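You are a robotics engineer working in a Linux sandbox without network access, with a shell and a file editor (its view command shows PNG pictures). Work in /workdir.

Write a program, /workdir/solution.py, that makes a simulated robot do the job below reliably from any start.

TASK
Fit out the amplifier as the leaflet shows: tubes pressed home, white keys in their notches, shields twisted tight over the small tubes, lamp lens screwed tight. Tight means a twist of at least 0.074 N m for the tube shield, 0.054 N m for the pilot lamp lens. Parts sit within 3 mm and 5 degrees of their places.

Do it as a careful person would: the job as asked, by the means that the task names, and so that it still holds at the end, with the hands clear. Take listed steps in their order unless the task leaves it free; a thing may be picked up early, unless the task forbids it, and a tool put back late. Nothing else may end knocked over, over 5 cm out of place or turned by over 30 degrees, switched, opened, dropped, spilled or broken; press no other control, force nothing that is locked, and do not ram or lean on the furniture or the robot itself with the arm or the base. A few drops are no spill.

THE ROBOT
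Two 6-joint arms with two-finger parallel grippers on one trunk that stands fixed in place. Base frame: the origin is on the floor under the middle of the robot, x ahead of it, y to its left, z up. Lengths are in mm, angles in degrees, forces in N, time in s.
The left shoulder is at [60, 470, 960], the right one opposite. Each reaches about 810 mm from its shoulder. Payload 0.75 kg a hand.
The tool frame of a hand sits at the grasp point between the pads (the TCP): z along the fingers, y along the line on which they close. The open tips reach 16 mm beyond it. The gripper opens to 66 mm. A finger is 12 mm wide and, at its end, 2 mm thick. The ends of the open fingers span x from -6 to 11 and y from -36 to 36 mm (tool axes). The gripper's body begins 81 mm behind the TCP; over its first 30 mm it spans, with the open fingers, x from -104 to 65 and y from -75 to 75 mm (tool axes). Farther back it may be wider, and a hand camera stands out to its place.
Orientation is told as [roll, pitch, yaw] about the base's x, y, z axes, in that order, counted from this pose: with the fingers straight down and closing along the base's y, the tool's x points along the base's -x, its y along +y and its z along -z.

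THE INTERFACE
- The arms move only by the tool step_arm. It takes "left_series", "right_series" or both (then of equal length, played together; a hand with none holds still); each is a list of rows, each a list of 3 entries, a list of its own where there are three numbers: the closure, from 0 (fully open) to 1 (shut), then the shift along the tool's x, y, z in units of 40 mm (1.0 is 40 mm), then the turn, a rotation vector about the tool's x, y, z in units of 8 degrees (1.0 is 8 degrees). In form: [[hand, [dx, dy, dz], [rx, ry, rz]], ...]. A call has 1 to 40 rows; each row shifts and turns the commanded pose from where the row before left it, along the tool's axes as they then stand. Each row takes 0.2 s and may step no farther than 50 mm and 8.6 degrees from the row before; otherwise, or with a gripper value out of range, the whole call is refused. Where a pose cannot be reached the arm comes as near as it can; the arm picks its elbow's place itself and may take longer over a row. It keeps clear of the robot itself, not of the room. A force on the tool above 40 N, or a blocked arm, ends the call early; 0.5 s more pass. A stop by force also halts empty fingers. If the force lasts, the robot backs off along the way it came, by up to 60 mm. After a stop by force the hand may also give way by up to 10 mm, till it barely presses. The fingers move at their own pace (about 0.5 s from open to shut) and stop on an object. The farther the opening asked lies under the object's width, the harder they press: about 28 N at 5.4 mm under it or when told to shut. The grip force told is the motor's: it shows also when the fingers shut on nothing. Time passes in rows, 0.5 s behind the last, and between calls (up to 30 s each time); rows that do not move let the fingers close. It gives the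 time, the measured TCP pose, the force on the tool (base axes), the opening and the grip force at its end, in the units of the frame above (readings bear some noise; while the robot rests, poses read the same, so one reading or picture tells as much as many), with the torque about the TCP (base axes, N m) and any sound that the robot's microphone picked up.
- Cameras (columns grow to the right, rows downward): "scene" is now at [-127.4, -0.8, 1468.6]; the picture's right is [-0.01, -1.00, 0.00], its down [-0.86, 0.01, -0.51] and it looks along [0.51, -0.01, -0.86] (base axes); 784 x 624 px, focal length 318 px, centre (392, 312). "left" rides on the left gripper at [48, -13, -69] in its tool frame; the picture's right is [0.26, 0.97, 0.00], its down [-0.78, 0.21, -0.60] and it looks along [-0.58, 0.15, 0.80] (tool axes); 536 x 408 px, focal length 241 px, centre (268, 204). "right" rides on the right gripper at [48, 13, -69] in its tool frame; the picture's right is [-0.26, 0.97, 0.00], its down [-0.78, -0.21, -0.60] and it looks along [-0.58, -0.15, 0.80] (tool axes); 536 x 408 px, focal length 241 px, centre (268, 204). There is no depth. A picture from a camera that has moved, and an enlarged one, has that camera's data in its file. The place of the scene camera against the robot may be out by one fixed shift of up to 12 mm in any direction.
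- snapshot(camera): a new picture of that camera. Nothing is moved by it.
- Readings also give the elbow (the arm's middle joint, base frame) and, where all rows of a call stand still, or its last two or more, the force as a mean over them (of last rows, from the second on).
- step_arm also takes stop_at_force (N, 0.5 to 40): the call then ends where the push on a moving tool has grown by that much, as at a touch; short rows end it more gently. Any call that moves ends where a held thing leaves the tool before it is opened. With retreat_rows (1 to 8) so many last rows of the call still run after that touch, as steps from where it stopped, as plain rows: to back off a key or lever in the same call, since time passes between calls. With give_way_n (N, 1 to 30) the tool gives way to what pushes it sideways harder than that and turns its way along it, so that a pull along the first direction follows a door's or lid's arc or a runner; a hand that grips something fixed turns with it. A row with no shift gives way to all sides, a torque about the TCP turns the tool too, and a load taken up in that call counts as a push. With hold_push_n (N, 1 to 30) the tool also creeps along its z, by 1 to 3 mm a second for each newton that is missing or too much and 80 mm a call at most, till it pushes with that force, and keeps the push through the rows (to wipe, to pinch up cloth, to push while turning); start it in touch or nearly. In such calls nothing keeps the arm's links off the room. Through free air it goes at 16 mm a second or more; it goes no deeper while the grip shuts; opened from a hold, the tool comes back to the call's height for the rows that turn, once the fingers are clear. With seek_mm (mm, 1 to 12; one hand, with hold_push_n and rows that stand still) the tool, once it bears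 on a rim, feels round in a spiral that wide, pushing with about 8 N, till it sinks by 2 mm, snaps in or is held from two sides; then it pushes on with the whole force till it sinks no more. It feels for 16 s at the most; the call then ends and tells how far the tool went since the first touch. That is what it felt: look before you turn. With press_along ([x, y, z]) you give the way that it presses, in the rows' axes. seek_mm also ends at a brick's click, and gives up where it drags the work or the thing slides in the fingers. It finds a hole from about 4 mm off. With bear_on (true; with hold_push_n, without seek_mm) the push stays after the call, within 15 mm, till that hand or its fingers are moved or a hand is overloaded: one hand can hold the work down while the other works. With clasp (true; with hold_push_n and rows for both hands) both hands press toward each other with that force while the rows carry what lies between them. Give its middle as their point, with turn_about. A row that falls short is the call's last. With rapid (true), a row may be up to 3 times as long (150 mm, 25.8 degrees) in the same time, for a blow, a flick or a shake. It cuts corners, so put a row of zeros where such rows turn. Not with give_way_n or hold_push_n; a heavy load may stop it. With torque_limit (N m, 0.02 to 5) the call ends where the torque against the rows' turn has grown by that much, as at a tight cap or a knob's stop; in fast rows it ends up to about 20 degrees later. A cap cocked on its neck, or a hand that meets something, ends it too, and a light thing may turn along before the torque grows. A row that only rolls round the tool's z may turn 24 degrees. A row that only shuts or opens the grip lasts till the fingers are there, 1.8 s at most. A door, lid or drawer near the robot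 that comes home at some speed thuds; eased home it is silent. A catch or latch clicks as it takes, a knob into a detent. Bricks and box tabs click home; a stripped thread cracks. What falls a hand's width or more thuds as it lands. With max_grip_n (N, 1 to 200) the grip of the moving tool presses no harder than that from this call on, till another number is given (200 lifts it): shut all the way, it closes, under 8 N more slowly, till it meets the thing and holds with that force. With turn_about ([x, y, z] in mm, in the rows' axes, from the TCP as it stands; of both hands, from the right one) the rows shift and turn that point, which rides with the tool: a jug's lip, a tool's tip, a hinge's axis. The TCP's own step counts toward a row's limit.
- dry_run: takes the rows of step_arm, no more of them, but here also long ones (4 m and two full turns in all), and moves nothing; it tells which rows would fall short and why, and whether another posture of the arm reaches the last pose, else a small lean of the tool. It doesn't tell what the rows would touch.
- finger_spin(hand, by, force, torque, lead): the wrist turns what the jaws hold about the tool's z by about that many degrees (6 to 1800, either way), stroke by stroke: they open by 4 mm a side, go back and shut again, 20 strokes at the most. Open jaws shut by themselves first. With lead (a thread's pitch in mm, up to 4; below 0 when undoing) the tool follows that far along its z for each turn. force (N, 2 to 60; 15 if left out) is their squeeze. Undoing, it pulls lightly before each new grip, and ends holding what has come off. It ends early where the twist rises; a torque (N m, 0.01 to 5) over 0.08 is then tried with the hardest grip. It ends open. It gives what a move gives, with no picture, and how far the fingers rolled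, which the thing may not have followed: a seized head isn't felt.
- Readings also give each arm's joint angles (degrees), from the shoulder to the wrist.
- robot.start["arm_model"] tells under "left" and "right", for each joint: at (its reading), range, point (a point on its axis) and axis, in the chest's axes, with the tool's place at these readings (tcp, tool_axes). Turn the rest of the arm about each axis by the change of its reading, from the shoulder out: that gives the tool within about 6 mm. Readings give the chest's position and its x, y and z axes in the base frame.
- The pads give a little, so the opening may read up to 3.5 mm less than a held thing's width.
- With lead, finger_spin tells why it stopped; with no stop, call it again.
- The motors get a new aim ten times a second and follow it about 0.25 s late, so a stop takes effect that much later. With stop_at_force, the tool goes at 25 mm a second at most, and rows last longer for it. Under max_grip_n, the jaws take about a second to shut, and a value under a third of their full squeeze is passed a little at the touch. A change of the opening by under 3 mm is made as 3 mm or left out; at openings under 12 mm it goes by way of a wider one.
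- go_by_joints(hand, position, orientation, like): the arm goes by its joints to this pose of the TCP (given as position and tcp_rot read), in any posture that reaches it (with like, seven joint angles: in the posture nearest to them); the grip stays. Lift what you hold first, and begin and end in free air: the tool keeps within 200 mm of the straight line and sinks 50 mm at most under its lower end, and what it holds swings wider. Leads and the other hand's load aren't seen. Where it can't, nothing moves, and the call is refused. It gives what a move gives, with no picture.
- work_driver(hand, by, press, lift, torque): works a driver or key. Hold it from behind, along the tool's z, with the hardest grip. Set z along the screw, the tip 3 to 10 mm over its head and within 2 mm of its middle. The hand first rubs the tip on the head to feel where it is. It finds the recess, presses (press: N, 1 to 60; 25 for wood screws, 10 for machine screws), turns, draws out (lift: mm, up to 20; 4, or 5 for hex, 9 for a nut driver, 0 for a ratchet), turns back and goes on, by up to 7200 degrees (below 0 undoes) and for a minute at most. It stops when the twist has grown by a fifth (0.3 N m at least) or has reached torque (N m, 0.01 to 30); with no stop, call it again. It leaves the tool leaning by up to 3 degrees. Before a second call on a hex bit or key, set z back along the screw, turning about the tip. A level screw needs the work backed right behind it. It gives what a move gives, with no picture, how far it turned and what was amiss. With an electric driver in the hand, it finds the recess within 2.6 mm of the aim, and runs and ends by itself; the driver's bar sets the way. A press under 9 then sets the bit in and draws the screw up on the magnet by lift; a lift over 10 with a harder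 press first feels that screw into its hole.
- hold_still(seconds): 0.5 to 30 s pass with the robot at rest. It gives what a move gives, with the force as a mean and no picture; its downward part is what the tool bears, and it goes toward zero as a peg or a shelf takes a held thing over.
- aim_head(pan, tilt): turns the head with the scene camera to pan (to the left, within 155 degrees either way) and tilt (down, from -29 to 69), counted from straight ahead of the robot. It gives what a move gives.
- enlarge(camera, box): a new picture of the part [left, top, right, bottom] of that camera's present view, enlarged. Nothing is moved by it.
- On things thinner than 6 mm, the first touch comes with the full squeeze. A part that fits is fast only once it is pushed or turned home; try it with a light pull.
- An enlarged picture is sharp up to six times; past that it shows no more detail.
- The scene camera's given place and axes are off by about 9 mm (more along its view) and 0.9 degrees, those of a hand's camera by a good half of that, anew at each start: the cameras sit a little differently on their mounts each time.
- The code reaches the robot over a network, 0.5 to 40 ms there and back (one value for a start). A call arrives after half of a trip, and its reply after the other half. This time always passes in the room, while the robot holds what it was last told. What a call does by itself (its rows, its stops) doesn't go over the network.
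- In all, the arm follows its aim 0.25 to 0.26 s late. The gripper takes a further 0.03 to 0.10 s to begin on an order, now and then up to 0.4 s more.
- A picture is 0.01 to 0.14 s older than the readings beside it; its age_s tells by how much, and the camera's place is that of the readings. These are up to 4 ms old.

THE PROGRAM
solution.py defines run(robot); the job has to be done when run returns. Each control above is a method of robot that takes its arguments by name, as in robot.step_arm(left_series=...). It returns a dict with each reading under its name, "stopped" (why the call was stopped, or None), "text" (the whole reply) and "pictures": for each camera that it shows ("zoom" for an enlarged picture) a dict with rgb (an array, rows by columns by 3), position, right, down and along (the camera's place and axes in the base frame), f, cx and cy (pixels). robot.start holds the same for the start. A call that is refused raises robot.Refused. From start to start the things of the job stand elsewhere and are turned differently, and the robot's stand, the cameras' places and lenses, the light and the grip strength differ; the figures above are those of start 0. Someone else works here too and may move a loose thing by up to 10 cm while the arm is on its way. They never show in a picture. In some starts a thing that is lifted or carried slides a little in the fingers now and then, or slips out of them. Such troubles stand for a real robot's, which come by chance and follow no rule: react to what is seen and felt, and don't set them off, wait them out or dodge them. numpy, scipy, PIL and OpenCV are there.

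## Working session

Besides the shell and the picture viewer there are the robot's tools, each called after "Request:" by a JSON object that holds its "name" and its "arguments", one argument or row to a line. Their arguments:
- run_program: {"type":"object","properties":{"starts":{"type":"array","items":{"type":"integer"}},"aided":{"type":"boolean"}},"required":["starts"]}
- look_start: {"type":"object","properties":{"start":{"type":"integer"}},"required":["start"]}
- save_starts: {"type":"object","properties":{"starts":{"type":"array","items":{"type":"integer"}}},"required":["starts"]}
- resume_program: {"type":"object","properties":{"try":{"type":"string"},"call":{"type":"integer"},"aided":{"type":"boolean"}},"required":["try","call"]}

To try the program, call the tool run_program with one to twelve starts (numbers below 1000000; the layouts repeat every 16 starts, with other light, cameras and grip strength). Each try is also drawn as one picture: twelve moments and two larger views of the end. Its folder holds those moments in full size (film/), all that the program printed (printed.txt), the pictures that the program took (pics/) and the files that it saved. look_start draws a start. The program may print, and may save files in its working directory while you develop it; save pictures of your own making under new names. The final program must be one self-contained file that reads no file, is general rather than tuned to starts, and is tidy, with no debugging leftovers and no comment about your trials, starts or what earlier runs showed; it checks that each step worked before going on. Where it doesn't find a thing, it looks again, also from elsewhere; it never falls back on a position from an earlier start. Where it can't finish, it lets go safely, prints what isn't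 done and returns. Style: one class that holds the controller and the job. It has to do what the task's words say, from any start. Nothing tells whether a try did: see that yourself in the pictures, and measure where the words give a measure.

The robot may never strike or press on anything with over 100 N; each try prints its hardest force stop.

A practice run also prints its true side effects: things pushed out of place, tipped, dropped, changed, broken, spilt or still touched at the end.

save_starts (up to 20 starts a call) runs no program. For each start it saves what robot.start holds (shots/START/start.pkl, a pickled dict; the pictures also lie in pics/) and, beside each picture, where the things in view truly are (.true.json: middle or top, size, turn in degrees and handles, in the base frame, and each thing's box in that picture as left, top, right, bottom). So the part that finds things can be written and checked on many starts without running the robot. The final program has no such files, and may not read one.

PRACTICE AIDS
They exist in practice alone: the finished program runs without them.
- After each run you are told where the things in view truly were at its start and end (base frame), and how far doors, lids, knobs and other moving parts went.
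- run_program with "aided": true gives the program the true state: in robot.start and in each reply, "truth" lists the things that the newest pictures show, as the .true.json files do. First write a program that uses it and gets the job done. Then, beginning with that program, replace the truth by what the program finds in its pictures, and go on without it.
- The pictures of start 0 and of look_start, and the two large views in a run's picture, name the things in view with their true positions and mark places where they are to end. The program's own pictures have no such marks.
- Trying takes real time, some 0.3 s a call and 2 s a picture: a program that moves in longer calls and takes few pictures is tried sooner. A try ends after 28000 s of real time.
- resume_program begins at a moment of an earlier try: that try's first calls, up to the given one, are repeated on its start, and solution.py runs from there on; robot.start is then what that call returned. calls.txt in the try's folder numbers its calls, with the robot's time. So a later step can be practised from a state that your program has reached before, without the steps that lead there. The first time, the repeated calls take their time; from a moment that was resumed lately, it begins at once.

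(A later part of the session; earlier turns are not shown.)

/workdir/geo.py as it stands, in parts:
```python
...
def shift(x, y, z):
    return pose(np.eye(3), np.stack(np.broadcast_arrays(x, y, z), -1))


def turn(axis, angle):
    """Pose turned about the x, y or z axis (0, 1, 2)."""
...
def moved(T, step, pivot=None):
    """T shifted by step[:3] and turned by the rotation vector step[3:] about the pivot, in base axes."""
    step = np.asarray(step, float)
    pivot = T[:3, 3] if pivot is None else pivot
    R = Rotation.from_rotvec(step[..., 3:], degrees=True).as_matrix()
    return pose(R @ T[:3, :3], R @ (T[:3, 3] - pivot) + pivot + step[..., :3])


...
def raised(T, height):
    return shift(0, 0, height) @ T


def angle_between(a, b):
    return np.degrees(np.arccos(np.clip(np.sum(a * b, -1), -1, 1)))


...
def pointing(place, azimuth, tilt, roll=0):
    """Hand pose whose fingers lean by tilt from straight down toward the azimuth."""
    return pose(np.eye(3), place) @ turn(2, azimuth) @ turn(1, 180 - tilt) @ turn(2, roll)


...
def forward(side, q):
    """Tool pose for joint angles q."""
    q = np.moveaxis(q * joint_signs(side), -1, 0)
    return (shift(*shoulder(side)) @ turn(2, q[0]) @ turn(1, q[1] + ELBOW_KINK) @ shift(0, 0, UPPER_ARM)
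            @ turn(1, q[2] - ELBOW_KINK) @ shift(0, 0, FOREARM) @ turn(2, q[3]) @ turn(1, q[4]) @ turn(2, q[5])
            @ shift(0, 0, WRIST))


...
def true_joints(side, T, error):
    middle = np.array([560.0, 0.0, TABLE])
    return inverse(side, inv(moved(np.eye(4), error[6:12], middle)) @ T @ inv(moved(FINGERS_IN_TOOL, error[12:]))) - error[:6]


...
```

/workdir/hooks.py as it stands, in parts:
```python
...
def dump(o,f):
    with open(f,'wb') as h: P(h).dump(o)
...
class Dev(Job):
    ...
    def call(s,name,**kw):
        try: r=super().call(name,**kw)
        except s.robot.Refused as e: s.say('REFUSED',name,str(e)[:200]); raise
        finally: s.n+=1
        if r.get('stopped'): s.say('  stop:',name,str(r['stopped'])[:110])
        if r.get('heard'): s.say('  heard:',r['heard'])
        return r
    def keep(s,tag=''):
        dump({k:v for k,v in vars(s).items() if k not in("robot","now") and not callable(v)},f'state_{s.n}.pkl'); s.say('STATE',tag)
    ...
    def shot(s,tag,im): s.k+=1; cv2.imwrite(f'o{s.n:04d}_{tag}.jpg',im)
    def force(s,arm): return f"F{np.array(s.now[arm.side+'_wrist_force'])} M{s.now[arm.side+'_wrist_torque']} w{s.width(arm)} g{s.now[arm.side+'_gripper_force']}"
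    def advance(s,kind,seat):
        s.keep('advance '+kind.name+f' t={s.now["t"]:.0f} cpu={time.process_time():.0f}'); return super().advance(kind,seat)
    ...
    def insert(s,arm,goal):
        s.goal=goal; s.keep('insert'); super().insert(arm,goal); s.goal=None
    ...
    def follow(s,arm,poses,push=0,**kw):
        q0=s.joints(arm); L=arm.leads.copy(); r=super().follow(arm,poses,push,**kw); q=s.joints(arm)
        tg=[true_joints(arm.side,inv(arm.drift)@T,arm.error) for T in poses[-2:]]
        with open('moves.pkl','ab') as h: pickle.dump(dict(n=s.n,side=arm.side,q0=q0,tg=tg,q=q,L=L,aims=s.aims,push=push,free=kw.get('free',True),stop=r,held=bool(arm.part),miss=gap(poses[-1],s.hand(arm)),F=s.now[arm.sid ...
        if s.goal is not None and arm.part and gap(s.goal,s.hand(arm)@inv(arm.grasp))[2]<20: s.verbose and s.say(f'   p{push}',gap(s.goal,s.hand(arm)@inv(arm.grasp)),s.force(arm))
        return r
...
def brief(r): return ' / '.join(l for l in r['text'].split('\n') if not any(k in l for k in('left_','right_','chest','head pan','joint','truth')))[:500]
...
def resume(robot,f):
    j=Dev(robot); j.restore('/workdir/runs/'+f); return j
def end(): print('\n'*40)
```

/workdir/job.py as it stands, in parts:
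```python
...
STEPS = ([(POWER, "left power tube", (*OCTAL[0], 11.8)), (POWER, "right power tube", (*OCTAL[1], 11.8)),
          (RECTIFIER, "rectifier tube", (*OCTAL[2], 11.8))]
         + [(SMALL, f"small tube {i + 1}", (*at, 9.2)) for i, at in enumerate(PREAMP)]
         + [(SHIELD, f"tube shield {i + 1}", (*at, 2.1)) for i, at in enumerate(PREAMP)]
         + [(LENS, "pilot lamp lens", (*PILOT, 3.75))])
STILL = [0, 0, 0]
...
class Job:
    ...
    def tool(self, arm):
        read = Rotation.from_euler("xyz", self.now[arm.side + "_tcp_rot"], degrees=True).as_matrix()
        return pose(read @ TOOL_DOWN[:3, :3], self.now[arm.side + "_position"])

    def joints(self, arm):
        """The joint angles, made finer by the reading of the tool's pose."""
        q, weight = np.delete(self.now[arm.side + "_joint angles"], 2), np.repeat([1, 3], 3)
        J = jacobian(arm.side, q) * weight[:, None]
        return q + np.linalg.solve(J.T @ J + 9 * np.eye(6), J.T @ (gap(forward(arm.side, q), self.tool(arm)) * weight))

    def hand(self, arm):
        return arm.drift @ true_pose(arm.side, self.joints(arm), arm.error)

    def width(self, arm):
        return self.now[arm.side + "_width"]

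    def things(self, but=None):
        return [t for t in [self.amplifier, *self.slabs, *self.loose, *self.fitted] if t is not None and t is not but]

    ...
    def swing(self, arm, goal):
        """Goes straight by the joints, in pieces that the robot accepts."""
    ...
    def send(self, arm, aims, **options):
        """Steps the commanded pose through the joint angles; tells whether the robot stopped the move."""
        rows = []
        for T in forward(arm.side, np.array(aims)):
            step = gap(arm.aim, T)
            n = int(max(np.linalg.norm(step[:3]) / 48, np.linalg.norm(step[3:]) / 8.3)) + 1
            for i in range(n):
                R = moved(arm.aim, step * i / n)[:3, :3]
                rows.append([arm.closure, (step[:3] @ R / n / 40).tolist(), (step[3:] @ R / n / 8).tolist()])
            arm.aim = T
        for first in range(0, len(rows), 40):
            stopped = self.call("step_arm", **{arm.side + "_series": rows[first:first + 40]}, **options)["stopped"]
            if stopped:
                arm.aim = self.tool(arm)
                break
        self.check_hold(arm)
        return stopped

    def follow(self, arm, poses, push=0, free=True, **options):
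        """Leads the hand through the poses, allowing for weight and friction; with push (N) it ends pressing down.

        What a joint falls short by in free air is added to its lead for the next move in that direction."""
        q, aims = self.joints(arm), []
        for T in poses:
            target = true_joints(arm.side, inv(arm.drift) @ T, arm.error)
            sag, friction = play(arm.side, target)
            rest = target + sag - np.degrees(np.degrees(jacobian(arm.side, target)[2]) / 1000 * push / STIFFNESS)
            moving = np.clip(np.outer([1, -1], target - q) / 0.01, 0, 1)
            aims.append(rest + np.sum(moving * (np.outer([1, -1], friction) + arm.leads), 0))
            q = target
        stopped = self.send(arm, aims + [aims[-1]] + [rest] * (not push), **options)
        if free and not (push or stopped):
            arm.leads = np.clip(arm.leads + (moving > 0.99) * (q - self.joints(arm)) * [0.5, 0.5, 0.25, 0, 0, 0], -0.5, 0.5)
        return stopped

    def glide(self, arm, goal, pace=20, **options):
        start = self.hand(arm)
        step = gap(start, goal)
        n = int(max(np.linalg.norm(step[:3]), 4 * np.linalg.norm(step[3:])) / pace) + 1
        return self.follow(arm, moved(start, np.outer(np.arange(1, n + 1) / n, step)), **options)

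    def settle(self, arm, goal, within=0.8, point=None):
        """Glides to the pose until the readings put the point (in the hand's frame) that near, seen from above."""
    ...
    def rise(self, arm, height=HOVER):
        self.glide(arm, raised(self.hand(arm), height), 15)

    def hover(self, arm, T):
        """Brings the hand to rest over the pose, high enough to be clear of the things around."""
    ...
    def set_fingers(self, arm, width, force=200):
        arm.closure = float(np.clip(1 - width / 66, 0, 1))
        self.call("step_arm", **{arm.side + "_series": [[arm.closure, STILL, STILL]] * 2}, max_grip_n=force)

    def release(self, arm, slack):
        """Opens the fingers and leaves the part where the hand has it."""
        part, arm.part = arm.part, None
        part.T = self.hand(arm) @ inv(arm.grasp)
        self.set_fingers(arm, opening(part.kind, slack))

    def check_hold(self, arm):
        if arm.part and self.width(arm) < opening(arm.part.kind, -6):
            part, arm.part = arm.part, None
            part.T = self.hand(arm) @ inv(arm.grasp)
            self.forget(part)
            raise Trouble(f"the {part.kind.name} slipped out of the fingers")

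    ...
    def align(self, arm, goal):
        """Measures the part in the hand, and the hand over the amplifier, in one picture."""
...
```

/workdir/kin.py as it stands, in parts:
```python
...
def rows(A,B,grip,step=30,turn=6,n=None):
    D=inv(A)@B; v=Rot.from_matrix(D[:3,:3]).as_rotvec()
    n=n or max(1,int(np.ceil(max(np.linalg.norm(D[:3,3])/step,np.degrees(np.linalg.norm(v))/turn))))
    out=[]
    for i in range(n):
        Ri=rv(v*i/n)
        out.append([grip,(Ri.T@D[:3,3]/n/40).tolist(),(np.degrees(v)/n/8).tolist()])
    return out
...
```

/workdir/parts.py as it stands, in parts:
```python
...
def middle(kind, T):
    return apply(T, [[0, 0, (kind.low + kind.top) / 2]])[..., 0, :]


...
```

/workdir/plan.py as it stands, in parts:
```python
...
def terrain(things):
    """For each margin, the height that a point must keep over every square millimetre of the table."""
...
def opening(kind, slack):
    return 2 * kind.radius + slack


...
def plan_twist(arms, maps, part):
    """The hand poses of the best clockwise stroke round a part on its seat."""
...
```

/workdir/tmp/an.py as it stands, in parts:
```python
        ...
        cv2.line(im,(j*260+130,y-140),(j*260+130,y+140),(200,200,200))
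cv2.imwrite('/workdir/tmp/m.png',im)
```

```bash
cd /workdir && python - <<'E'
import re
s=open('job.py').read()
old=s[s.index("        rows = []\n        for T in forward"):s.index("    def follow(self")]
new='''        rows, lead = [], gap(self.tool(arm), arm.aim)
        for T in forward(arm.side, np.array(aims)):
            step = gap(arm.aim, T)
            n = int(max(np.linalg.norm(step[:3]) / 48, np.linalg.norm(step[3:]) / 8.3)) + 1
            for i in range(n):
                R = moved(arm.aim, step * i / n)[:3, :3]
                rows.append([arm.closure, (step[:3] @ R / n / 40).tolist(), (step[3:] @ R / n / 8).tolist()])
            arm.aim = T
        for first in range(0, len(rows), 40):
            stopped = self.call("step_arm", **{arm.side + "_series": rows[first:first + 40]}, **options)["stopped"]
            if stopped:
                arm.aim = moved(self.tool(arm), lead)
                break
        self.check_hold(arm)
        return stopped

'''
s=s.replace(old,new)
open('job.py','w').write(s)
E
cat > solution.py <<'E'
import sys; sys.path.insert(0,'/workdir')
from hooks import *
def tr(j,A,name='lens'):
    r=j.call('snapshot',camera=A.side); j.shot('t',np.asarray(r['pictures'][A.side]['rgb'])[...,::-1])
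    return [(t['centre'],t['yaw'],t['tilt']) for t in r['truth'] if name in t['name']]
def run(robot):
    j=resume(robot,'029_start25/state_565.pkl'); A=j.arms[1]; goal=j.goal; part=A.part
    j.hover(A,goal@A.grasp); j.align(A,goal); j.glide(A,raised(goal@A.grasp,17)); j.align(A,goal)
    j.settle(A,raised(goal@A.grasp,13),0.7,inv(A.grasp)[:3,3]); print(tr(j,A)); j.keep('lens over')
    j.glide(A,raised(goal@A.grasp,5),3,free=False); print(tr(j,A))
    for push in (4,8):
        j.follow(A,[raised(j.hand(A),-1)],push=push); print(tr(j,A))
    j.keep('lens on')
    H=j.hand(A)
    for a in (20,40,60):
        j.follow(A,goal@turn(2,-np.arange(a-15,a+1,5))@inv(goal)@H,push=4,torque_limit=0.1); print(a,tr(j,A))
    j.glide(A,j.hand(A),free=False); j.release(A,9); print(tr(j,A)); j.rise(A,20); print(tr(j,A))
    j.loose.remove(part); part.T=raised(goal,2); j.fitted.append(part); j.keep('released')
    end()
E
```

```text
(no output)
```

Request:
{"name": "resume_program", "arguments": {
  "try": "029_start25",
  "call": 565,
  "aided": true
}}

```text
start 25: the program crashed; ended at 682 s after 6 calls; force stops 0; side effects: none; picture: runs/030_start25/film.png
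truly, at the start (base frame, mm): amplifier chassis middle [520.0, -15.0, 801.0], turned -90.0 degrees; power tube middle [524.0, 380.0, 793.0], turned -48.0 degrees; power tube middle [527.0, 313.0, 793.0], turned -143.0 degrees; rectifier tube middle [530.0, 241.0, 787.0], turned -63.0 degrees; small glass tube middle [390.0, 288.0, 750.0], turned -23.0 degrees; small glass tube middle [468.0, 309.0, 779.0], turned -88.0 degrees; small glass tube middle [418.0, 412.0, 750.0], turned 79.0 degrees; tube shield middle [591.0, -253.0, 753.0], turned -15.0 degrees; tube shield middle [478.0, -283.0, 763.0], turned 79.0 degrees; tube shield middle [443.0, -355.0, 762.0], turned -57.0 degrees; pilot lamp lens middle [487.0, -374.0, 758.0], turned 33.0 degrees; tube holder middle [500.0, 310.0, 749.0], turned -88.0 degrees; shield board middle [505.0, -305.0, 744.0], turned -90.0 degrees
truly, at the end (base frame, mm): amplifier chassis middle [520.0, -15.0, 801.0], turned -90.0 degrees; power tube middle [556.0, -15.0, 841.0], turned -91.0 degrees; power tube middle [556.0, 43.0, 841.0], turned -90.0 degrees; rectifier tube middle [556.0, -73.0, 835.0], turned -90.0 degrees; small glass tube middle [480.0, 30.0, 824.0], turned -15.0 degrees; small glass tube middle [480.0, 100.0, 824.0], turned -88.0 degrees; small glass tube middle [480.0, -40.0, 824.0], turned -159.0 degrees; tube shield middle [591.0, -253.0, 753.0], turned -15.0 degrees; tube shield middle [478.0, -283.0, 763.0], turned 79.0 degrees; tube shield middle [480.0, 100.0, 827.0], turned 134.0 degrees; pilot lamp lens middle [487.0, -374.0, 758.0], turned 33.0 degrees; shield board middle [505.0, -305.0, 744.0], turned -90.0 degrees; yellow patch lead middle [641.0, -360.0, 748.0]; amplifier leaflet middle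 [771.0, -5.0, 873.0], turned -84.0 degrees; black cable mat middle [680.0, -385.0, 742.0], turned -90.0 degrees; green patch lead middle [719.0, -360.0, 748.0]
[570]   hold m0.11/135 [-0.3 -0.4 -0.4 -0.5 -0.  -0. ] | true-est [   3.5 -249.1 -130.3] tilt 0/1
[570]   learn right m0.68 n189 [ 0.1  0.3  0.1 -0.1  0.1 -0. ]
Traceback (most recent call last):
  File "solution.py", line 8, in run
    j.hover(A,goal@A.grasp); j.align(A,goal); j.glide(A,raised(goal@A.grasp,17)); j.align(A,goal)
                                              ~~~~~~~^^^^^^^^^^^^^^^^^^^^^^^^^^^
  File "/workdir/job.py", line 148, in glide
    return self.follow(arm, moved(start, np.outer(np.arange(1, n + 1) / n, step)), **options)
           ~~~~~~~~~~~^^^^^^^^^^^^^^^^^^^^^^^^^^^^^^^^^^^^^^^^^^^^^^^^^^^^^^^^^^^^^^^^^^^^^^^
  File "/workdir/hooks.py", line 78, in follow
    q0=s.joints(arm); L=arm.leads.copy(); r=super().follow(arm,poses,push,**kw); q=s.joints(arm)
                                            ~~~~~~~~~~~~~~^^^^^^^^^^^^^^^^^^^^^
  File "/workdir/job.py", line 139, in follow
    stopped = self.send(arm, aims + [aims[-1]] + [rest] * (not push), **options)
  File "/workdir/hooks.py", line 69, in send
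    def send(s,arm,aims,**kw): s.aims=aims; return super().send(arm,aims,**kw)
                                                   ~~~~~~~~~~~~^^^^^^^^^^^^^^^
  File "/workdir/job.py", line 124, in send
    self.check_hold(arm)
    ~~~~~~~~~~~~~~~^^^^^
  File "/workdir/job.py", line 186, in check_hold
    raise Trouble(f"the {part.kind.name} slipped out of the fingers")
job.Trouble: the lens slipped out of the fingers
```

```bash
cd /workdir && tail -5 runs/029_start25/calls.txt | cut -c1-150; sed -i "s/A=j.arms\[1\]; goal/j.n=568; A=j.arms[1]; goal/" solution.py
```

```text
564 675.8 s step_arm
565 675.8 s enlarge
566 678.6 s step_arm
567 679.7 s step_arm
568 681.7 s step_arm
```

Request:
{"name": "resume_program", "arguments": {
  "try": "029_start25",
  "call": 568,
  "aided": true
}}

```text
start 25: the program ran to its end; ended at 701 s after 26 calls; force stops 0; side effects: none; picture: runs/031_start25/film.png
truly, at the start (base frame, mm): amplifier chassis middle [520.0, -15.0, 801.0], turned -90.0 degrees; power tube middle [524.0, 380.0, 793.0], turned -48.0 degrees; power tube middle [527.0, 313.0, 793.0], turned -143.0 degrees; rectifier tube middle [530.0, 241.0, 787.0], turned -63.0 degrees; small glass tube middle [390.0, 288.0, 750.0], turned -23.0 degrees; small glass tube middle [468.0, 309.0, 779.0], turned -88.0 degrees; small glass tube middle [418.0, 412.0, 750.0], turned 79.0 degrees; tube shield middle [591.0, -253.0, 753.0], turned -15.0 degrees; tube shield middle [478.0, -283.0, 763.0], turned 79.0 degrees; tube shield middle [443.0, -355.0, 762.0], turned -57.0 degrees; pilot lamp lens middle [487.0, -374.0, 758.0], turned 33.0 degrees; tube holder middle [500.0, 310.0, 749.0], turned -88.0 degrees; shield board middle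 [505.0, -305.0, 744.0], turned -90.0 degrees
truly, at the end (base frame, mm): amplifier chassis middle [520.0, -15.0, 801.0], turned -90.0 degrees; power tube middle [556.0, -15.0, 841.0], turned -91.0 degrees; power tube middle [556.0, 43.0, 841.0], turned -90.0 degrees; rectifier tube middle [556.0, -73.0, 835.0], turned -90.0 degrees; small glass tube middle [480.0, 30.0, 824.0], turned -15.0 degrees; small glass tube middle [480.0, -40.0, 824.0], turned -159.0 degrees; tube shield middle [591.0, -253.0, 753.0], turned -15.0 degrees; tube shield middle [478.0, -283.0, 763.0], turned 79.0 degrees; tube shield middle [480.0, 100.0, 827.0], turned 134.0 degrees; pilot lamp lens middle [464.0, -185.0, 749.0], turned -13.0 degrees; shield board middle [505.0, -305.0, 744.0], turned -90.0 degrees; yellow patch lead middle [641.0, -360.0, 748.0]; amplifier leaflet middle [771.0, -5.0, 873.0], turned -84.0 degrees; black cable mat middle [680.0, -385.0, 742.0], turned -90.0 degrees; green patch lead middle [719.0, -360.0, 748.0]; yellow plug middle [621.0, -466.0, 751.0], turned 0.0 degrees
[573]   hold m0.29/120 [ 0.7  0.8  0.1  0.4 -0.1 -0. ] | true-est [ 0.7 -0.9  0.2] tilt 12/1
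[573]   learn right m0.68 n199 [ 0.1  0.1 -0.2 -0.   0.2  0. ]
[574]    p0 [-0.6 -0.1 15.7 -0.   0.2  0.1] F[-2.8 -2.1 -0.5] M[0.12, -0.04, 0.01] w17.4 g33.1
[575]   hold m0.28/120 [-0.2  0.1 -0.3  0.2 -0.   0. ] | true-est [ 0.8 -1.   0.8] tilt 12/0
[575]   learn right m0.74 n76 None
[576]    p0 [ 0.2  0.6 13.4  0.2 -0.   0. ] F[-1.8 -1.  -0.7] M[0.08, -0.12, 0.04] w17.4 g32.3
[([481.0, -126.0, 822.0], 33.0, 12)]
[577] STATE lens over
[578]    p0 [ 0.4  0.8  8.4  0.3 -0.3  0. ] F[-2.  -2.8  0.3] M[0.08, -0.14, 0.02] w17.4 g33.1
[([481.0, -125.0, 817.0], 33.0, 12)]
[580]    p4 [ 1.   0.1  6.9  0.4 -0.4 -0. ] F[4.1 3.7 9.6] M[-0.1, 0.17, -0.05] w16.8 g33.2
[([482.0, -126.0, 816.0], 25.0, 4)]
[582]    p8 [ 1.7  0.1  6.1  0.5 -0.6  0.1] F[-1.2  0.1 15. ] M[-0.04, 0.08, 0.04] w16.7 g33.0
[([483.0, -126.0, 816.0], 24.0, 1)]
[583] STATE lens on
[584]    p4 [  0.8  -2.1   6.4   0.4  -0.5 -20.1] F[-4.8 -5.8  6.5] M[0.16, -0.05, 0.01] w16.7 g32.7
20 [([482.0, -129.0, 816.0], 4.0, 1)]
[586]    p4 [  0.7  -2.8   6.2   0.2  -0.7 -39.9] F[-6.  -6.5  6.9] M[0.16, -0.06, 0.01] w16.7 g33.5
40 [([481.0, -130.0, 816.0], -16.0, 1)]
[588]    p4 [  0.5  -2.7   6.3  -0.3  -0.7 -59.7] F[-7.  -5.8  7.3] M[0.06, -0.06, 0.07] w16.7 g32.9
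60 [([480.0, -130.0, 816.0], -36.0, 1)]
[590]    p0 [  0.7  -2.5   6.6  -0.2  -0.8 -59.8] F[ 1.8  1.9 -0.8] M[-0.14, 0.09, -0.09] w16.7 g33.2
[([463.0, -243.0, 759.0], 0.0, 85)]
[([464.0, -185.0, 749.0], -13.0, 90)]
[594] STATE released
```

```bash
cd /workdir && ls runs/031_start25/*.jpg && python - <<'E'
import cv2,glob,numpy as np
fs=sorted(glob.glob('runs/031_start25/o*.jpg'))
ims=[]
for f in fs:
    im=cv2.imread(f); h,w=im.shape[:2]
    if '_t' in f: im=cv2.resize(im[110:260,170:370],(400,300),interpolation=cv2.INTER_CUBIC)
    else: im=cv2.resize(im,(400,300))
    cv2.putText(im,f.split('/')[-1],(3,14),0,.45,(0,255,255),1); ims.append(im)
ims=ims[:12]; ims+=[ims[0]*0]*(-len(ims)%4)
cv2.imwrite('tmp/m.png',np.vstack([np.hstack(ims[i:i+4]) for i in range(0,len(ims),4)]))
E
```

```text
runs/031_start25/o0573_align.jpg
runs/031_start25/o0573_hold.jpg
runs/031_start25/o0575_align.jpg
runs/031_start25/o0575_hold.jpg
runs/031_start25/o0577_t.jpg
runs/031_start25/o0579_t.jpg
runs/031_start25/o0581_t.jpg
runs/031_start25/o0583_t.jpg
runs/031_start25/o0585_t.jpg
runs/031_start25/o0587_t.jpg
runs/031_start25/o0589_t.jpg
runs/031_start25/o0592_t.jpg
runs/031_start25/o0594_t.jpg
```

View /workdir/tmp/m.png

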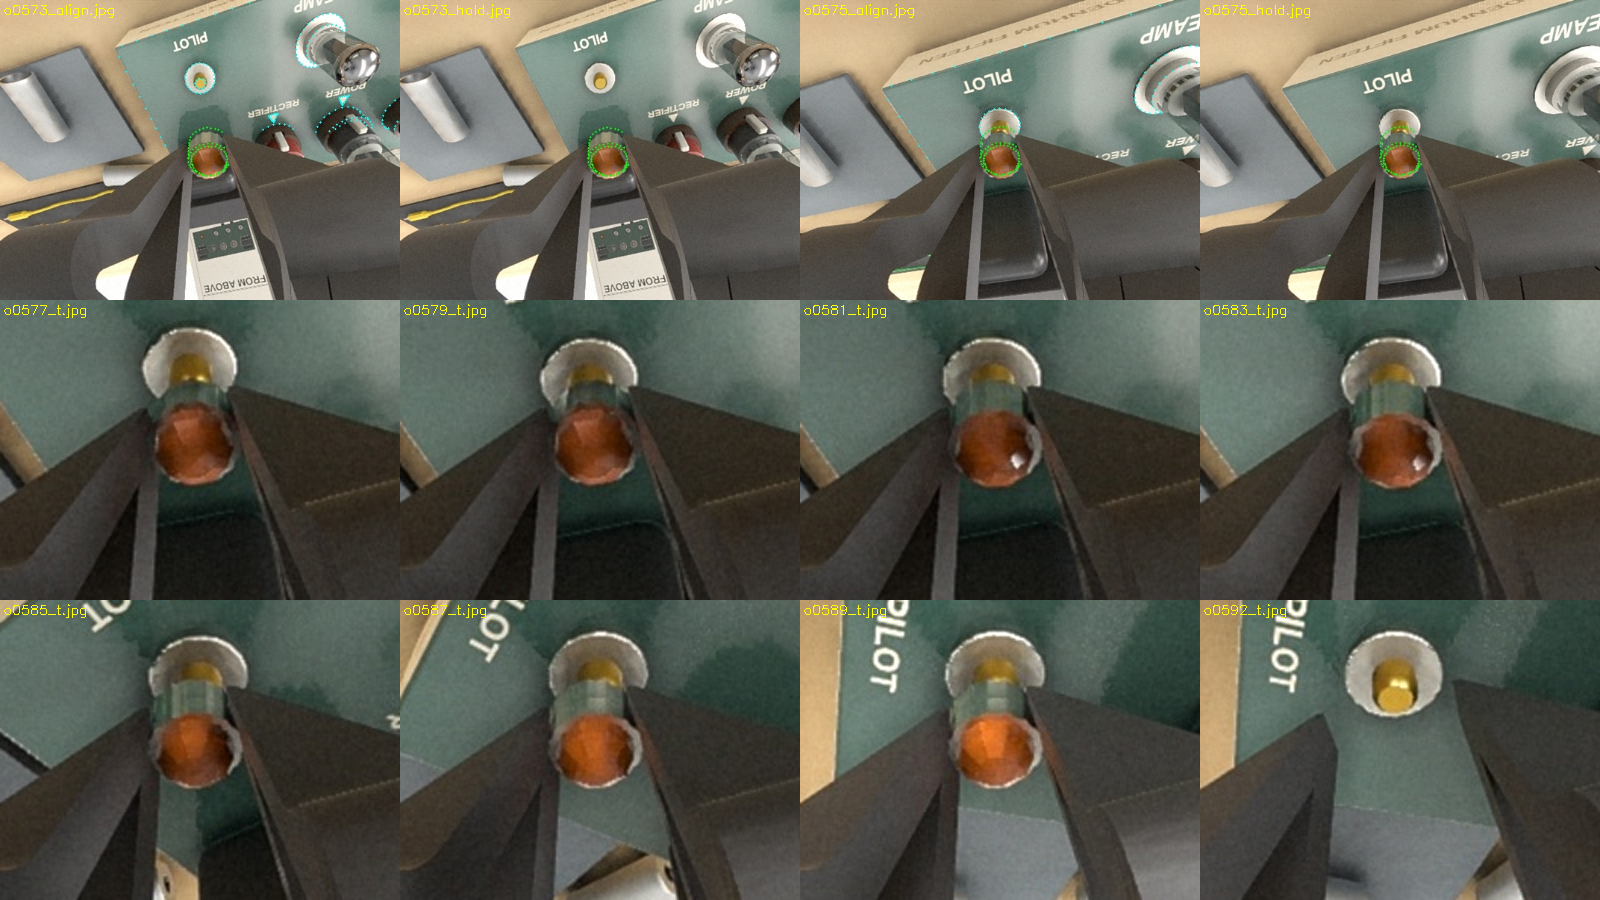

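```bash
cd /workdir && cat > bench.py <<'E'
import sys; sys.path.insert(0,'/workdir')
from hooks import *
def tr(j,A,name='lens',pic=False):
    r=j.call('snapshot',camera=A.side)
    if pic: j.shot('t',np.asarray(r['pictures'][A.side]['rgb'])[...,::-1])
    return [(t['centre'],t['yaw'],t['tilt']) for t in r['truth'] if name in t['name']]
def off(j,A,goal): return gap(goal,j.hand(A)@inv(A.grasp))
def over(j,A,goal,e):
    j.swing(A,true_joints(A.side,raised(goal@A.grasp,30),A.error)); j.glide(A,raised(goal@A.grasp,18))
    j.settle(A,shift(*e,12)@goal@A.grasp,0.6,inv(A.grasp)[:3,3])
E
cat > solution.py <<'E'
import sys; sys.path.insert(0,'/workdir')
from bench import *
def run(robot):
    j=resume(robot,'029_start25/state_550.pkl'); j.n=553
    for p in j.loose:
        if p.kind is LENS: p.T=shift(*middle(LENS,p.T)[:2],749)
    j.search=lambda k:None
    j.insert=lambda arm,goal: setattr(j,'goal',goal)
    j.advance(LENS,j.amplifier.T@shift(*STEPS[-1][2])); A=j.arms[1]; goal=j.goal
    j.hover(A,goal@A.grasp); j.align(A,goal); j.glide(A,raised(goal@A.grasp,25)); j.align(A,goal); j.keep('lens over'); j.verbose=0
    for e in ((0,0),(1.5,0),(0,1.5),(-1.5,0),(0,-1.5)):
        over(j,A,goal,e); a=off(j,A,goal); t0=tr(j,A)
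        j.glide(A,shift(*e,6)@goal@A.grasp,3,free=False); b=off(j,A,goal)
        r=j.call('step_arm',right_series=[[A.closure,STILL,STILL]]*2,hold_push_n=6,seek_mm=3,press_along=(-UP@j.tool(A)[:3,:3]).tolist())
        print(e,a[:3],b[:3],off(j,A,goal),t0,tr(j,A,pic=True),j.force(A)); print(brief(r))
        j.rise(A,30)
    end()
E
```

```text
(no output)
```

Request:
{"name": "resume_program", "arguments": {
  "try": "029_start25",
  "call": 553,
  "aided": true
}}

```text
start 25: the program crashed; ended at 740 s after 44 calls; force stops 0; side effects: none; picture: runs/032_start25/film.png
truly, at the start (base frame, mm): amplifier chassis middle [520.0, -15.0, 801.0], turned -90.0 degrees; power tube middle [524.0, 380.0, 793.0], turned -48.0 degrees; power tube middle [527.0, 313.0, 793.0], turned -143.0 degrees; rectifier tube middle [530.0, 241.0, 787.0], turned -63.0 degrees; small glass tube middle [390.0, 288.0, 750.0], turned -23.0 degrees; small glass tube middle [468.0, 309.0, 779.0], turned -88.0 degrees; small glass tube middle [418.0, 412.0, 750.0], turned 79.0 degrees; tube shield middle [591.0, -253.0, 753.0], turned -15.0 degrees; tube shield middle [478.0, -283.0, 763.0], turned 79.0 degrees; tube shield middle [443.0, -355.0, 762.0], turned -57.0 degrees; pilot lamp lens middle [487.0, -374.0, 758.0], turned 33.0 degrees; tube holder middle [500.0, 310.0, 749.0], turned -88.0 degrees; shield board middle [505.0, -305.0, 744.0], turned -90.0 degrees
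truly, at the end (base frame, mm): amplifier chassis middle [513.0, -17.0, 801.0], turned -92.0 degrees; power tube middle [549.0, -18.0, 841.0], turned -93.0 degrees; power tube middle [551.0, 39.0, 841.0], turned -92.0 degrees; rectifier tube middle [547.0, -76.0, 835.0], turned -92.0 degrees; small glass tube middle [475.0, 29.0, 824.0], turned -17.0 degrees; small glass tube middle [477.0, 99.0, 824.0], turned -90.0 degrees; small glass tube middle [473.0, -41.0, 824.0], turned -161.0 degrees; tube shield middle [591.0, -253.0, 753.0], turned -15.0 degrees; tube shield middle [478.0, -283.0, 763.0], turned 79.0 degrees; tube shield middle [477.0, 99.0, 827.0], turned 132.0 degrees; pilot lamp lens middle [470.0, -126.0, 811.0], turned 35.0 degrees; shield board middle [505.0, -305.0, 744.0], turned -90.0 degrees; yellow patch lead middle [641.0, -360.0, 748.0]; amplifier leaflet middle [771.0, -5.0, 873.0], turned -84.0 degrees; black cable mat middle [680.0, -385.0, 742.0], turned -90.0 degrees; green patch lead middle [719.0, -360.0, 748.0]
.1 -0.1 -0.1 -0. ]
[576] STATE lens over
[582]   stop: step_arm stopped in row 2 (right hand): it sank and bears again, or is held from two sides; the commanded pose is now t
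(0, 0) [-0.3 -0.2 13. ] [0.2 0.  6.3] [ 1.8  3.1  1.9  0.9 -1.1 -0. ] [([479.0, -126.0, 821.0], 33.0, 3)] [([480.0, -125.0, 811.0], 49.0, 0)] F[-4.3 -2.8  3. ] M[0.05, -0.22, 0.01] w16.7 g33.2
t: 709.3 / the right tool went since the first touch: [-0.5, 1.7, -5.0] / stopped in row 2 (right hand): it sank and bears again, or is held from two sides; the commanded pose is now the measured one
(1.5, 0) [-5.2 -0.9 10. ] [-4.8 -0.5  9.3] [-4.7 -0.4  9.   2.5 -3.  -0.8] [([474.0, -126.0, 811.0], 49.0, 0)] [([474.0, -126.0, 811.0], 48.0, 0)] F[ -6.3 -10.4  11.8] M[0.09, -0.09, -0.05] w16.7 g32.6
t: 737.9 / the right tool went since the first touch: [-1.2, -0.7, -0.2]
[597]   stop: step_arm stopped in row 5 (right hand): the held thing left the tool; the commanded pose is now the measured one
Traceback (most recent call last):
  File "solution.py", line 16, in run
    j.rise(A,30)
    ~~~~~~^^^^^^
  File "/workdir/job.py", line 160, in rise
    self.glide(arm, raised(self.hand(arm), height), 15)
    ~~~~~~~~~~^^^^^^^^^^^^^^^^^^^^^^^^^^^^^^^^^^^^^^^^^
  File "/workdir/job.py", line 148, in glide
    return self.follow(arm, moved(start, np.outer(np.arange(1, n + 1) / n, step)), **options)
           ~~~~~~~~~~~^^^^^^^^^^^^^^^^^^^^^^^^^^^^^^^^^^^^^^^^^^^^^^^^^^^^^^^^^^^^^^^^^^^^^^^
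  File "/workdir/hooks.py", line 78, in follow
    q0=s.joints(arm); L=arm.leads.copy(); r=super().follow(arm,poses,push,**kw); q=s.joints(arm)
                                            ~~~~~~~~~~~~~~^^^^^^^^^^^^^^^^^^^^^
  File "/workdir/job.py", line 139, in follow
    stopped = self.send(arm, aims + [aims[-1]] + [rest] * (not push), **options)
  File "/workdir/hooks.py", line 69, in send
    def send(s,arm,aims,**kw): s.aims=aims; return super().send(arm,aims,**kw)
                                                   ~~~~~~~~~~~~^^^^^^^^^^^^^^^
  File "/workdir/job.py", line 124, in send
    self.check_hold(arm)
    ~~~~~~~~~~~~~~~^^^^^
  File "/workdir/job.py", line 186, in check_hold
    raise Trouble(f"the {part.kind.name} slipped out of the fingers")
job.Trouble: the lens slipped out of the fingers
```

```bash
cd /workdir && grep -n "hold\|learn\|follow" runs/032_start25/printed.txt | head; cat > solution.py <<'E'
import sys; sys.path.insert(0,'/workdir')
from bench import *
def run(robot):
    j=resume(robot,'032_start25/state_576.pkl'); A=j.arms[1]; goal=j.goal; j.verbose=0
    over(j,A,goal,(0,0)); j.glide(A,raised(goal@A.grasp,6),3,free=False); print(off(j,A,goal),tr(j,A))
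    j.follow(A,[raised(j.hand(A),-1)],push=8); print(off(j,A,goal),tr(j,A),j.force(A))
    j.glide(A,j.hand(A),free=False); part=A.part; j.release(A,10); print(tr(j,A)); j.loose.remove(part); part.T=raised(goal,3); j.fitted.append(part); j.rise(A); j.keep('on')
    m=plan_twist(j.arms,terrain(j.things(part)),part); A=m.arm; S=m.stroke; print(m.cost,A.side,len(S),angle_between(S[0,:3,2],-UP)); dump(m.stroke,'stroke.pkl')
    j.set_fingers(A,opening(LENS,10)); j.hover(A,S[0]); j.glide(A,raised(S[0],20)); j.settle(A,raised(S[0],15),0.8); j.glide(A,S[0],4,free=False)
    for k in range(14):
        print(k,'at',gap(S[0],j.hand(A)),end=' '); j.set_fingers(A,0,16); print('w',j.width(A),end=' ')
        st=j.follow(A,S[2::2],free=False,torque_limit=0.1); print(gap(S[0],j.hand(A)),tr(j,A),j.force(A))
        j.set_fingers(A,opening(LENS,10))
        if st: break
        j.follow(A,S[::-2],free=False)
    j.keep('end'); j.rise(A)
    end()
E
```

```text
3:[563]   follow m0.51/134 [ 0.  -0.2  0. ] | true-est [-0.1 -0.1 -0. ] tilt 0/1
4:[565]   follow m0.48/135 [ 0.2  0.1 -0.2] | true-est [-0.3 -0.2  0.2] tilt 0/0
6:[574]   hold m0.41/122 [ 0.3  0.5 -0.7 -0.  -1.  -0. ] | true-est [-0.6 -0.1  0.9] tilt 1/2
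7:[574]   learn right m0.53 n162 [ 0.   0.3 -0.6  0.  -0.   0.1]
8:[576]   hold m0.39/122 [ 0.2  0.2  0.2 -0.4 -1.3 -0. ] | true-est [-0.9 -0.6  0.8] tilt 2/1
9:[576]   learn right m0.49 n157 [-0.1  0.7  0.1 -0.1 -0.1 -0. ]
29:    return self.follow(arm, moved(start, np.outer(np.arange(1, n + 1) / n, step)), **options)
31:  File "/workdir/hooks.py", line 78, in follow
32:    q0=s.joints(arm); L=arm.leads.copy(); r=super().follow(arm,poses,push,**kw); q=s.joints(arm)
34:  File "/workdir/job.py", line 139, in follow
```

Request:
{"name": "resume_program", "arguments": {
  "try": "032_start25",
  "call": 576,
  "aided": true
}}

```text
start 25: the program ran to its end; ended at 851 s after 65 calls; force stops 0; side effects: none; picture: runs/033_start25/film.png
truly, at the start (base frame, mm): amplifier chassis middle [520.0, -15.0, 801.0], turned -90.0 degrees; power tube middle [524.0, 380.0, 793.0], turned -48.0 degrees; power tube middle [527.0, 313.0, 793.0], turned -143.0 degrees; rectifier tube middle [530.0, 241.0, 787.0], turned -63.0 degrees; small glass tube middle [390.0, 288.0, 750.0], turned -23.0 degrees; small glass tube middle [468.0, 309.0, 779.0], turned -88.0 degrees; small glass tube middle [418.0, 412.0, 750.0], turned 79.0 degrees; tube shield middle [591.0, -253.0, 753.0], turned -15.0 degrees; tube shield middle [478.0, -283.0, 763.0], turned 79.0 degrees; tube shield middle [443.0, -355.0, 762.0], turned -57.0 degrees; pilot lamp lens middle [487.0, -374.0, 758.0], turned 33.0 degrees; tube holder middle [500.0, 310.0, 749.0], turned -88.0 degrees; shield board middle [505.0, -305.0, 744.0], turned -90.0 degrees
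truly, at the end (base frame, mm): amplifier chassis middle [520.0, -15.0, 801.0], turned -90.0 degrees; power tube middle [556.0, -15.0, 841.0], turned -91.0 degrees; power tube middle [556.0, 43.0, 841.0], turned -90.0 degrees; rectifier tube middle [556.0, -73.0, 835.0], turned -90.0 degrees; small glass tube middle [480.0, 30.0, 824.0], turned -15.0 degrees; small glass tube middle [480.0, 100.0, 824.0], turned -88.0 degrees; small glass tube middle [480.0, -40.0, 824.0], turned -159.0 degrees; tube shield middle [591.0, -253.0, 753.0], turned -15.0 degrees; tube shield middle [478.0, -283.0, 763.0], turned 79.0 degrees; tube shield middle [480.0, 100.0, 827.0], turned 134.0 degrees; pilot lamp lens middle [480.0, -125.0, 808.0], turned 37.0 degrees; shield board middle [505.0, -305.0, 744.0], turned -90.0 degrees; amplifier leaflet middle [771.0, -5.0, 873.0], turned -84.0 degrees; yellow patch lead middle [641.0, -360.0, 748.0]; black cable mat middle [680.0, -385.0, 742.0], turned -90.0 degrees; green patch lead middle [719.0, -360.0, 748.0]
[-0.1 -0.2  6.5  0.2 -0.2 -0.1] [([480.0, -126.0, 815.0], 32.0, 3)]
[ 0.4  0.4  2.   0.3 -0.3 -0.1] [([480.0, -125.0, 811.0], 34.0, 0)] F[ 0.3  1.  12.9] M[0.13, -0.28, -0.03] w17.6 g33.0
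[([480.0, -125.0, 811.0], 34.0, 0)]
[588] STATE on
3.8333333333333335 right 25 10.000000000000012
0 at [-0.1 -0.3 -0.2 -0.1 -0.1 -0.1] w 18.2 [   1.8    3.4   -0.2   -0.1    0.1 -120. ] [([480.0, -125.0, 811.0], -84.0, 0)] F[-0.2 -2.1 -2.9] M[0.05, -0.04, 0.01] w18.1 g13.6
1 at [ 0.8  0.3  0.2  0.2 -0.2 -0.1] w 16.9 [   1.8    4.2   -0.5   -0.     0.2 -120.2] [([480.0, -125.0, 811.0], 156.0, 0)] F[2.  2.6 0.3] M[-0.2, 0.18, -0.05] w16.9 g16.0
2 at [ 1.3  0.9 -0.6  0.1 -0.  -0.2] w 18.1 [   2.     2.1   -0.8   -0.5   -0.1 -120.1] [([480.0, -125.0, 810.0], 35.0, 0)] F[-7.4 -8.1  1.1] M[0.08, -0.2, 0.03] w17.9 g15.1
3 at [ 2.2  0.9  0.5  0.2 -0.1 -0. ] w 18.1 [   2.1    2.8    0.2   -0.5    0.3 -120.1] [([480.0, -125.0, 810.0], -83.0, 0)] F[-3.9 -4.1  0.4] M[-0.09, 0.06, 0.0] w18.1 g15.4
4 at [ 1.9  2.4 -0.9  0.1  0.1 -0.2] w 16.9 [   2.3    0.8   -1.2   -1.    -0.1 -120.3] [([480.0, -125.0, 810.0], 157.0, 0)] F[-2.3 -3.1  2.7] M[0.01, 0.04, 0.0] w16.9 g16.7
5 at [ 2.1  2.6 -0.3  0.3 -0.   0.1] w 18.1 [   2.2    3.2   -0.4   -1.     0.3 -120.3] [([480.0, -125.0, 809.0], 30.0, 0)] F[-6.1 -4.5  1.1] M[-0.12, 0.07, 0.03] w17.6 g14.3
6 at [ 1.6  2.4 -0.7  0.4  0.   0.1] w 18.2 [   2.3    2.6    0.1   -1.2    0.2 -120.3] [([480.0, -125.0, 809.0], -85.0, 0)] F[-2.  -3.1  2.8] M[-0.21, 0.21, 0.04] w18.2 g14.5
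7 at [ 2.6  2.8  1.5  0.3  0.  -0.3] w 16.9 [   2.5    0.7    0.6   -1.6   -0.1 -120.1] [([480.0, -125.0, 809.0], 157.0, 0)] F[ -9.6 -10.7   4. ] M[-0.15, -0.02, 0.07] w16.9 g16.4
8 at [ 2.1  3.3 -0.2  0.5  0.2 -0.2] w 18.1 [638]   stop: step_arm stopped in row 22 (right hand): the torque grew by the amount asked; the commanded pose is now the measured on
[   2.3    2.1   -0.3   -1.4    0.4 -106.4] [([480.0, -125.0, 808.0], 37.0, 0)] F[4.5 5.1 7. ] M[-0.12, 0.17, -0.1] w17.1 g16.0
[640] STATE end
```

```bash
cd /workdir && grep -v '^$' runs/033_start25/printed.txt | cut -c1-220
```

```text
[-0.1 -0.2  6.5  0.2 -0.2 -0.1] [([480.0, -126.0, 815.0], 32.0, 3)]
[ 0.4  0.4  2.   0.3 -0.3 -0.1] [([480.0, -125.0, 811.0], 34.0, 0)] F[ 0.3  1.  12.9] M[0.13, -0.28, -0.03] w17.6 g33.0
[([480.0, -125.0, 811.0], 34.0, 0)]
[588] STATE on
3.8333333333333335 right 25 10.000000000000012
0 at [-0.1 -0.3 -0.2 -0.1 -0.1 -0.1] w 18.2 [   1.8    3.4   -0.2   -0.1    0.1 -120. ] [([480.0, -125.0, 811.0], -84.0, 0)] F[-0.2 -2.1 -2.9] M[0.05, -0.04, 0.01] w18.1 g13.6
1 at [ 0.8  0.3  0.2  0.2 -0.2 -0.1] w 16.9 [   1.8    4.2   -0.5   -0.     0.2 -120.2] [([480.0, -125.0, 811.0], 156.0, 0)] F[2.  2.6 0.3] M[-0.2, 0.18, -0.05] w16.9 g16.0
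2 at [ 1.3  0.9 -0.6  0.1 -0.  -0.2] w 18.1 [   2.     2.1   -0.8   -0.5   -0.1 -120.1] [([480.0, -125.0, 810.0], 35.0, 0)] F[-7.4 -8.1  1.1] M[0.08, -0.2, 0.03] w17.9 g15.1
3 at [ 2.2  0.9  0.5  0.2 -0.1 -0. ] w 18.1 [   2.1    2.8    0.2   -0.5    0.3 -120.1] [([480.0, -125.0, 810.0], -83.0, 0)] F[-3.9 -4.1  0.4] M[-0.09, 0.06, 0.0] w18.1 g15.4
4 at [ 1.9  2.4 -0.9  0.1  0.1 -0.2] w 16.9 [   2.3    0.8   -1.2   -1.    -0.1 -120.3] [([480.0, -125.0, 810.0], 157.0, 0)] F[-2.3 -3.1  2.7] M[0.01, 0.04, 0.0] w16.9 g16.7
5 at [ 2.1  2.6 -0.3  0.3 -0.   0.1] w 18.1 [   2.2    3.2   -0.4   -1.     0.3 -120.3] [([480.0, -125.0, 809.0], 30.0, 0)] F[-6.1 -4.5  1.1] M[-0.12, 0.07, 0.03] w17.6 g14.3
6 at [ 1.6  2.4 -0.7  0.4  0.   0.1] w 18.2 [   2.3    2.6    0.1   -1.2    0.2 -120.3] [([480.0, -125.0, 809.0], -85.0, 0)] F[-2.  -3.1  2.8] M[-0.21, 0.21, 0.04] w18.2 g14.5
7 at [ 2.6  2.8  1.5  0.3  0.  -0.3] w 16.9 [   2.5    0.7    0.6   -1.6   -0.1 -120.1] [([480.0, -125.0, 809.0], 157.0, 0)] F[ -9.6 -10.7   4. ] M[-0.15, -0.02, 0.07] w16.9 g16.4
8 at [ 2.1  3.3 -0.2  0.5  0.2 -0.2] w 18.1 [638]   stop: step_arm stopped in row 22 (right hand): the torque grew by the amount asked; the commanded pose is now the measured on
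[   2.3    2.1   -0.3   -1.4    0.4 -106.4] [([480.0, -125.0, 808.0], 37.0, 0)] F[4.5 5.1 7. ] M[-0.12, 0.17, -0.1] w17.1 g16.0
[640] STATE end
```

```bash
cd /workdir && cat > solution.py <<'E'
import sys; sys.path.insert(0,'/workdir')
from bench import *
def run(robot):
    j=resume(robot,'033_start25/state_640.pkl'); A=j.arms[1]; goal=j.goal; j.verbose=0
    j.rise(A,30); G=pointing(goal[:3,3]+UP*7,0,0,180)@shift(0,0,-11.5)
    j.swing(A,true_joints('right',raised(G,25),A.error)); j.glide(A,raised(G,15)); j.settle(A,raised(G,12),0.6); j.glide(A,G,3,free=False)
    def roll(a,n):
        for i in range(n):
            j.call('step_arm',right_series=[[A.closure,STILL,[0,0,a/8]]]+[[A.closure,STILL,STILL]]*2); print(round(j.joints(A)[5],1),j.now['right_wrist_torque'][2],j.width(A),tr(j,A)[0][1:],end=' | ')
        print()
    roll(2,2); roll(-2,2); j.set_fingers(A,0,16); roll(-2,8); roll(2,14);  j.set_fingers(A,0,200); roll(4,14)
    end()
E
```

```text
(no output)
```

Request:
{"name": "resume_program", "arguments": {
  "try": "033_start25",
  "call": 640,
  "aided": true
}}

```text
start 25: the program ran to its end; ended at 913 s after 94 calls; force stops 0; side effects: amp jewel is still touched; picture: runs/034_start25/film.png
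truly, at the start (base frame, mm): amplifier chassis middle [520.0, -15.0, 801.0], turned -90.0 degrees; power tube middle [524.0, 380.0, 793.0], turned -48.0 degrees; power tube middle [527.0, 313.0, 793.0], turned -143.0 degrees; rectifier tube middle [530.0, 241.0, 787.0], turned -63.0 degrees; small glass tube middle [390.0, 288.0, 750.0], turned -23.0 degrees; small glass tube middle [468.0, 309.0, 779.0], turned -88.0 degrees; small glass tube middle [418.0, 412.0, 750.0], turned 79.0 degrees; tube shield middle [591.0, -253.0, 753.0], turned -15.0 degrees; tube shield middle [478.0, -283.0, 763.0], turned 79.0 degrees; tube shield middle [443.0, -355.0, 762.0], turned -57.0 degrees; pilot lamp lens middle [487.0, -374.0, 758.0], turned 33.0 degrees; tube holder middle [500.0, 310.0, 749.0], turned -88.0 degrees; shield board middle [505.0, -305.0, 744.0], turned -90.0 degrees
truly, at the end (base frame, mm): amplifier chassis middle [520.0, -15.0, 801.0], turned -90.0 degrees; power tube middle [556.0, -15.0, 841.0], turned -91.0 degrees; power tube middle [556.0, 43.0, 841.0], turned -90.0 degrees; rectifier tube middle [556.0, -73.0, 835.0], turned -90.0 degrees; small glass tube middle [480.0, 30.0, 824.0], turned -15.0 degrees; small glass tube middle [480.0, -40.0, 824.0], turned -159.0 degrees; tube shield middle [591.0, -253.0, 753.0], turned -15.0 degrees; tube shield middle [478.0, -283.0, 763.0], turned 79.0 degrees; tube shield middle [480.0, 100.0, 827.0], turned 134.0 degrees; pilot lamp lens middle [480.0, -125.0, 808.0], turned 32.0 degrees; shield board middle [505.0, -305.0, 744.0], turned -90.0 degrees; yellow patch lead middle [641.0, -360.0, 748.0]; amplifier leaflet middle [771.0, -5.0, 873.0], turned -84.0 degrees; black cable mat middle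 [680.0, -385.0, 742.0], turned -90.0 degrees; green patch lead middle [719.0, -360.0, 748.0]; yellow plug middle [621.0, -466.0, 751.0], turned 0.0 degrees
-136.9 0.01 29.1 (37.0, 0) | -135.2 0.0 29.1 (37.0, 0) | 
-136.4 0.0 29.1 (37.0, 0) | -138.1 0.0 29.1 (37.0, 0) | 
-140.3 -0.04 17.9 (37.0, 0) | -142.4 -0.01 17.6 (37.0, 0) | -144.0 -0.06 17.6 (37.0, 0) | -146.2 -0.05 17.5 (37.0, 0) | -148.5 -0.02 17.4 (37.0, 0) | -150.3 0.04 17.1 (37.0, 0) | -151.8 -0.11 16.9 (38.0, 0) | -154.1 -0.08 16.9 (39.0, 0) | 
-153.3 0.12 16.9 (38.0, 0) | -151.4 0.11 16.9 (37.0, 0) | -149.5 0.13 16.9 (35.0, 0) | -147.4 0.08 16.9 (33.0, 0) | -146.0 0.19 16.9 (32.0, 0) | -144.1 0.25 17.1 (32.0, 0) | -142.2 0.26 17.4 (32.0, 0) | -139.6 0.2 17.5 (32.0, 0) | -137.6 0.23 17.6 (32.0, 0) | -136.0 0.2 17.6 (32.0, 0) | -133.9 0.15 17.9 (32.0, 0) | -131.3 0.14 18.1 (32.0, 0) | -129.7 0.15 18.1 (32.0, 0) | -127.3 0.16 18.1 (32.0, 0) | 
-123.9 0.25 17.8 (32.0, 0) | -119.9 0.21 17.8 (32.0, 0) | -115.8 0.16 17.6 (32.0, 0) | -110.8 0.07 17.2 (32.0, 0) | -107.3 0.02 16.9 (32.0, 0) | -103.6 0.18 16.7 (32.0, 0) | -100.3 0.32 16.7 (32.0, 0) | -96.8 0.44 16.9 (32.0, 0) | -92.7 0.38 17.4 (32.0, 0) | -88.3 0.32 17.6 (32.0, 0) | -84.4 0.31 17.8 (32.0, 0) | -80.0 0.27 17.8 (32.0, 0) | -75.8 0.2 17.8 (32.0, 0) | -71.5 0.18 17.6 (32.0, 0) |
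```

```bash
cd /workdir && cat >> bench.py <<'E'
def free(j,A,goal):
    H=j.hand(A); W=lambda a,h: raised(goal@turn(2,a)@inv(goal)@H,h)
    j.follow(A,[W(a,0) for a in range(5,41,5)],push=-4); z=off(j,A,goal)[2]
    st=j.glide(A,raised(j.hand(A),14),3,free=False,stop_at_force=8); print('   free',round(z,1),round(off(j,A,goal)[2],1),st,tr(j,A))
    j.rise(A,15); j.align(A,goal)
E
cat > solution.py <<'E'
import sys; sys.path.insert(0,'/workdir')
from bench import *
def run(robot):
    j=resume(robot,'032_start25/state_576.pkl'); A=j.arms[1]; goal=j.goal; j.verbose=0; j.say=lambda *a:None
    for e in ((1.5,0),(0,1.5),(-1.5,0),(0,-1.5),(2,2),(-2,2),(2,-2),(-2,-2)):
        over(j,A,goal,e); a=off(j,A,goal); t0=tr(j,A)
        j.glide(A,shift(*e,8)@goal@A.grasp,3,free=False); b=off(j,A,goal); t=j.now['t']
        r=j.call('step_arm',right_series=[[A.closure,STILL,STILL]]*2,hold_push_n=6,seek_mm=4,press_along=(-UP@j.tool(A)[:3,:3]).tolist())
        A.aim=raised(j.tool(A),10); c=off(j,A,goal)
        print(e,b[:3],c[:3],t0,tr(j,A),round(j.now['t']-t),brief(r)[10:130])
        if c[2]<5: free(j,A,goal)
        else: j.rise(A,30); j.align(A,goal)
    end()
E
```

```text
(no output)
```

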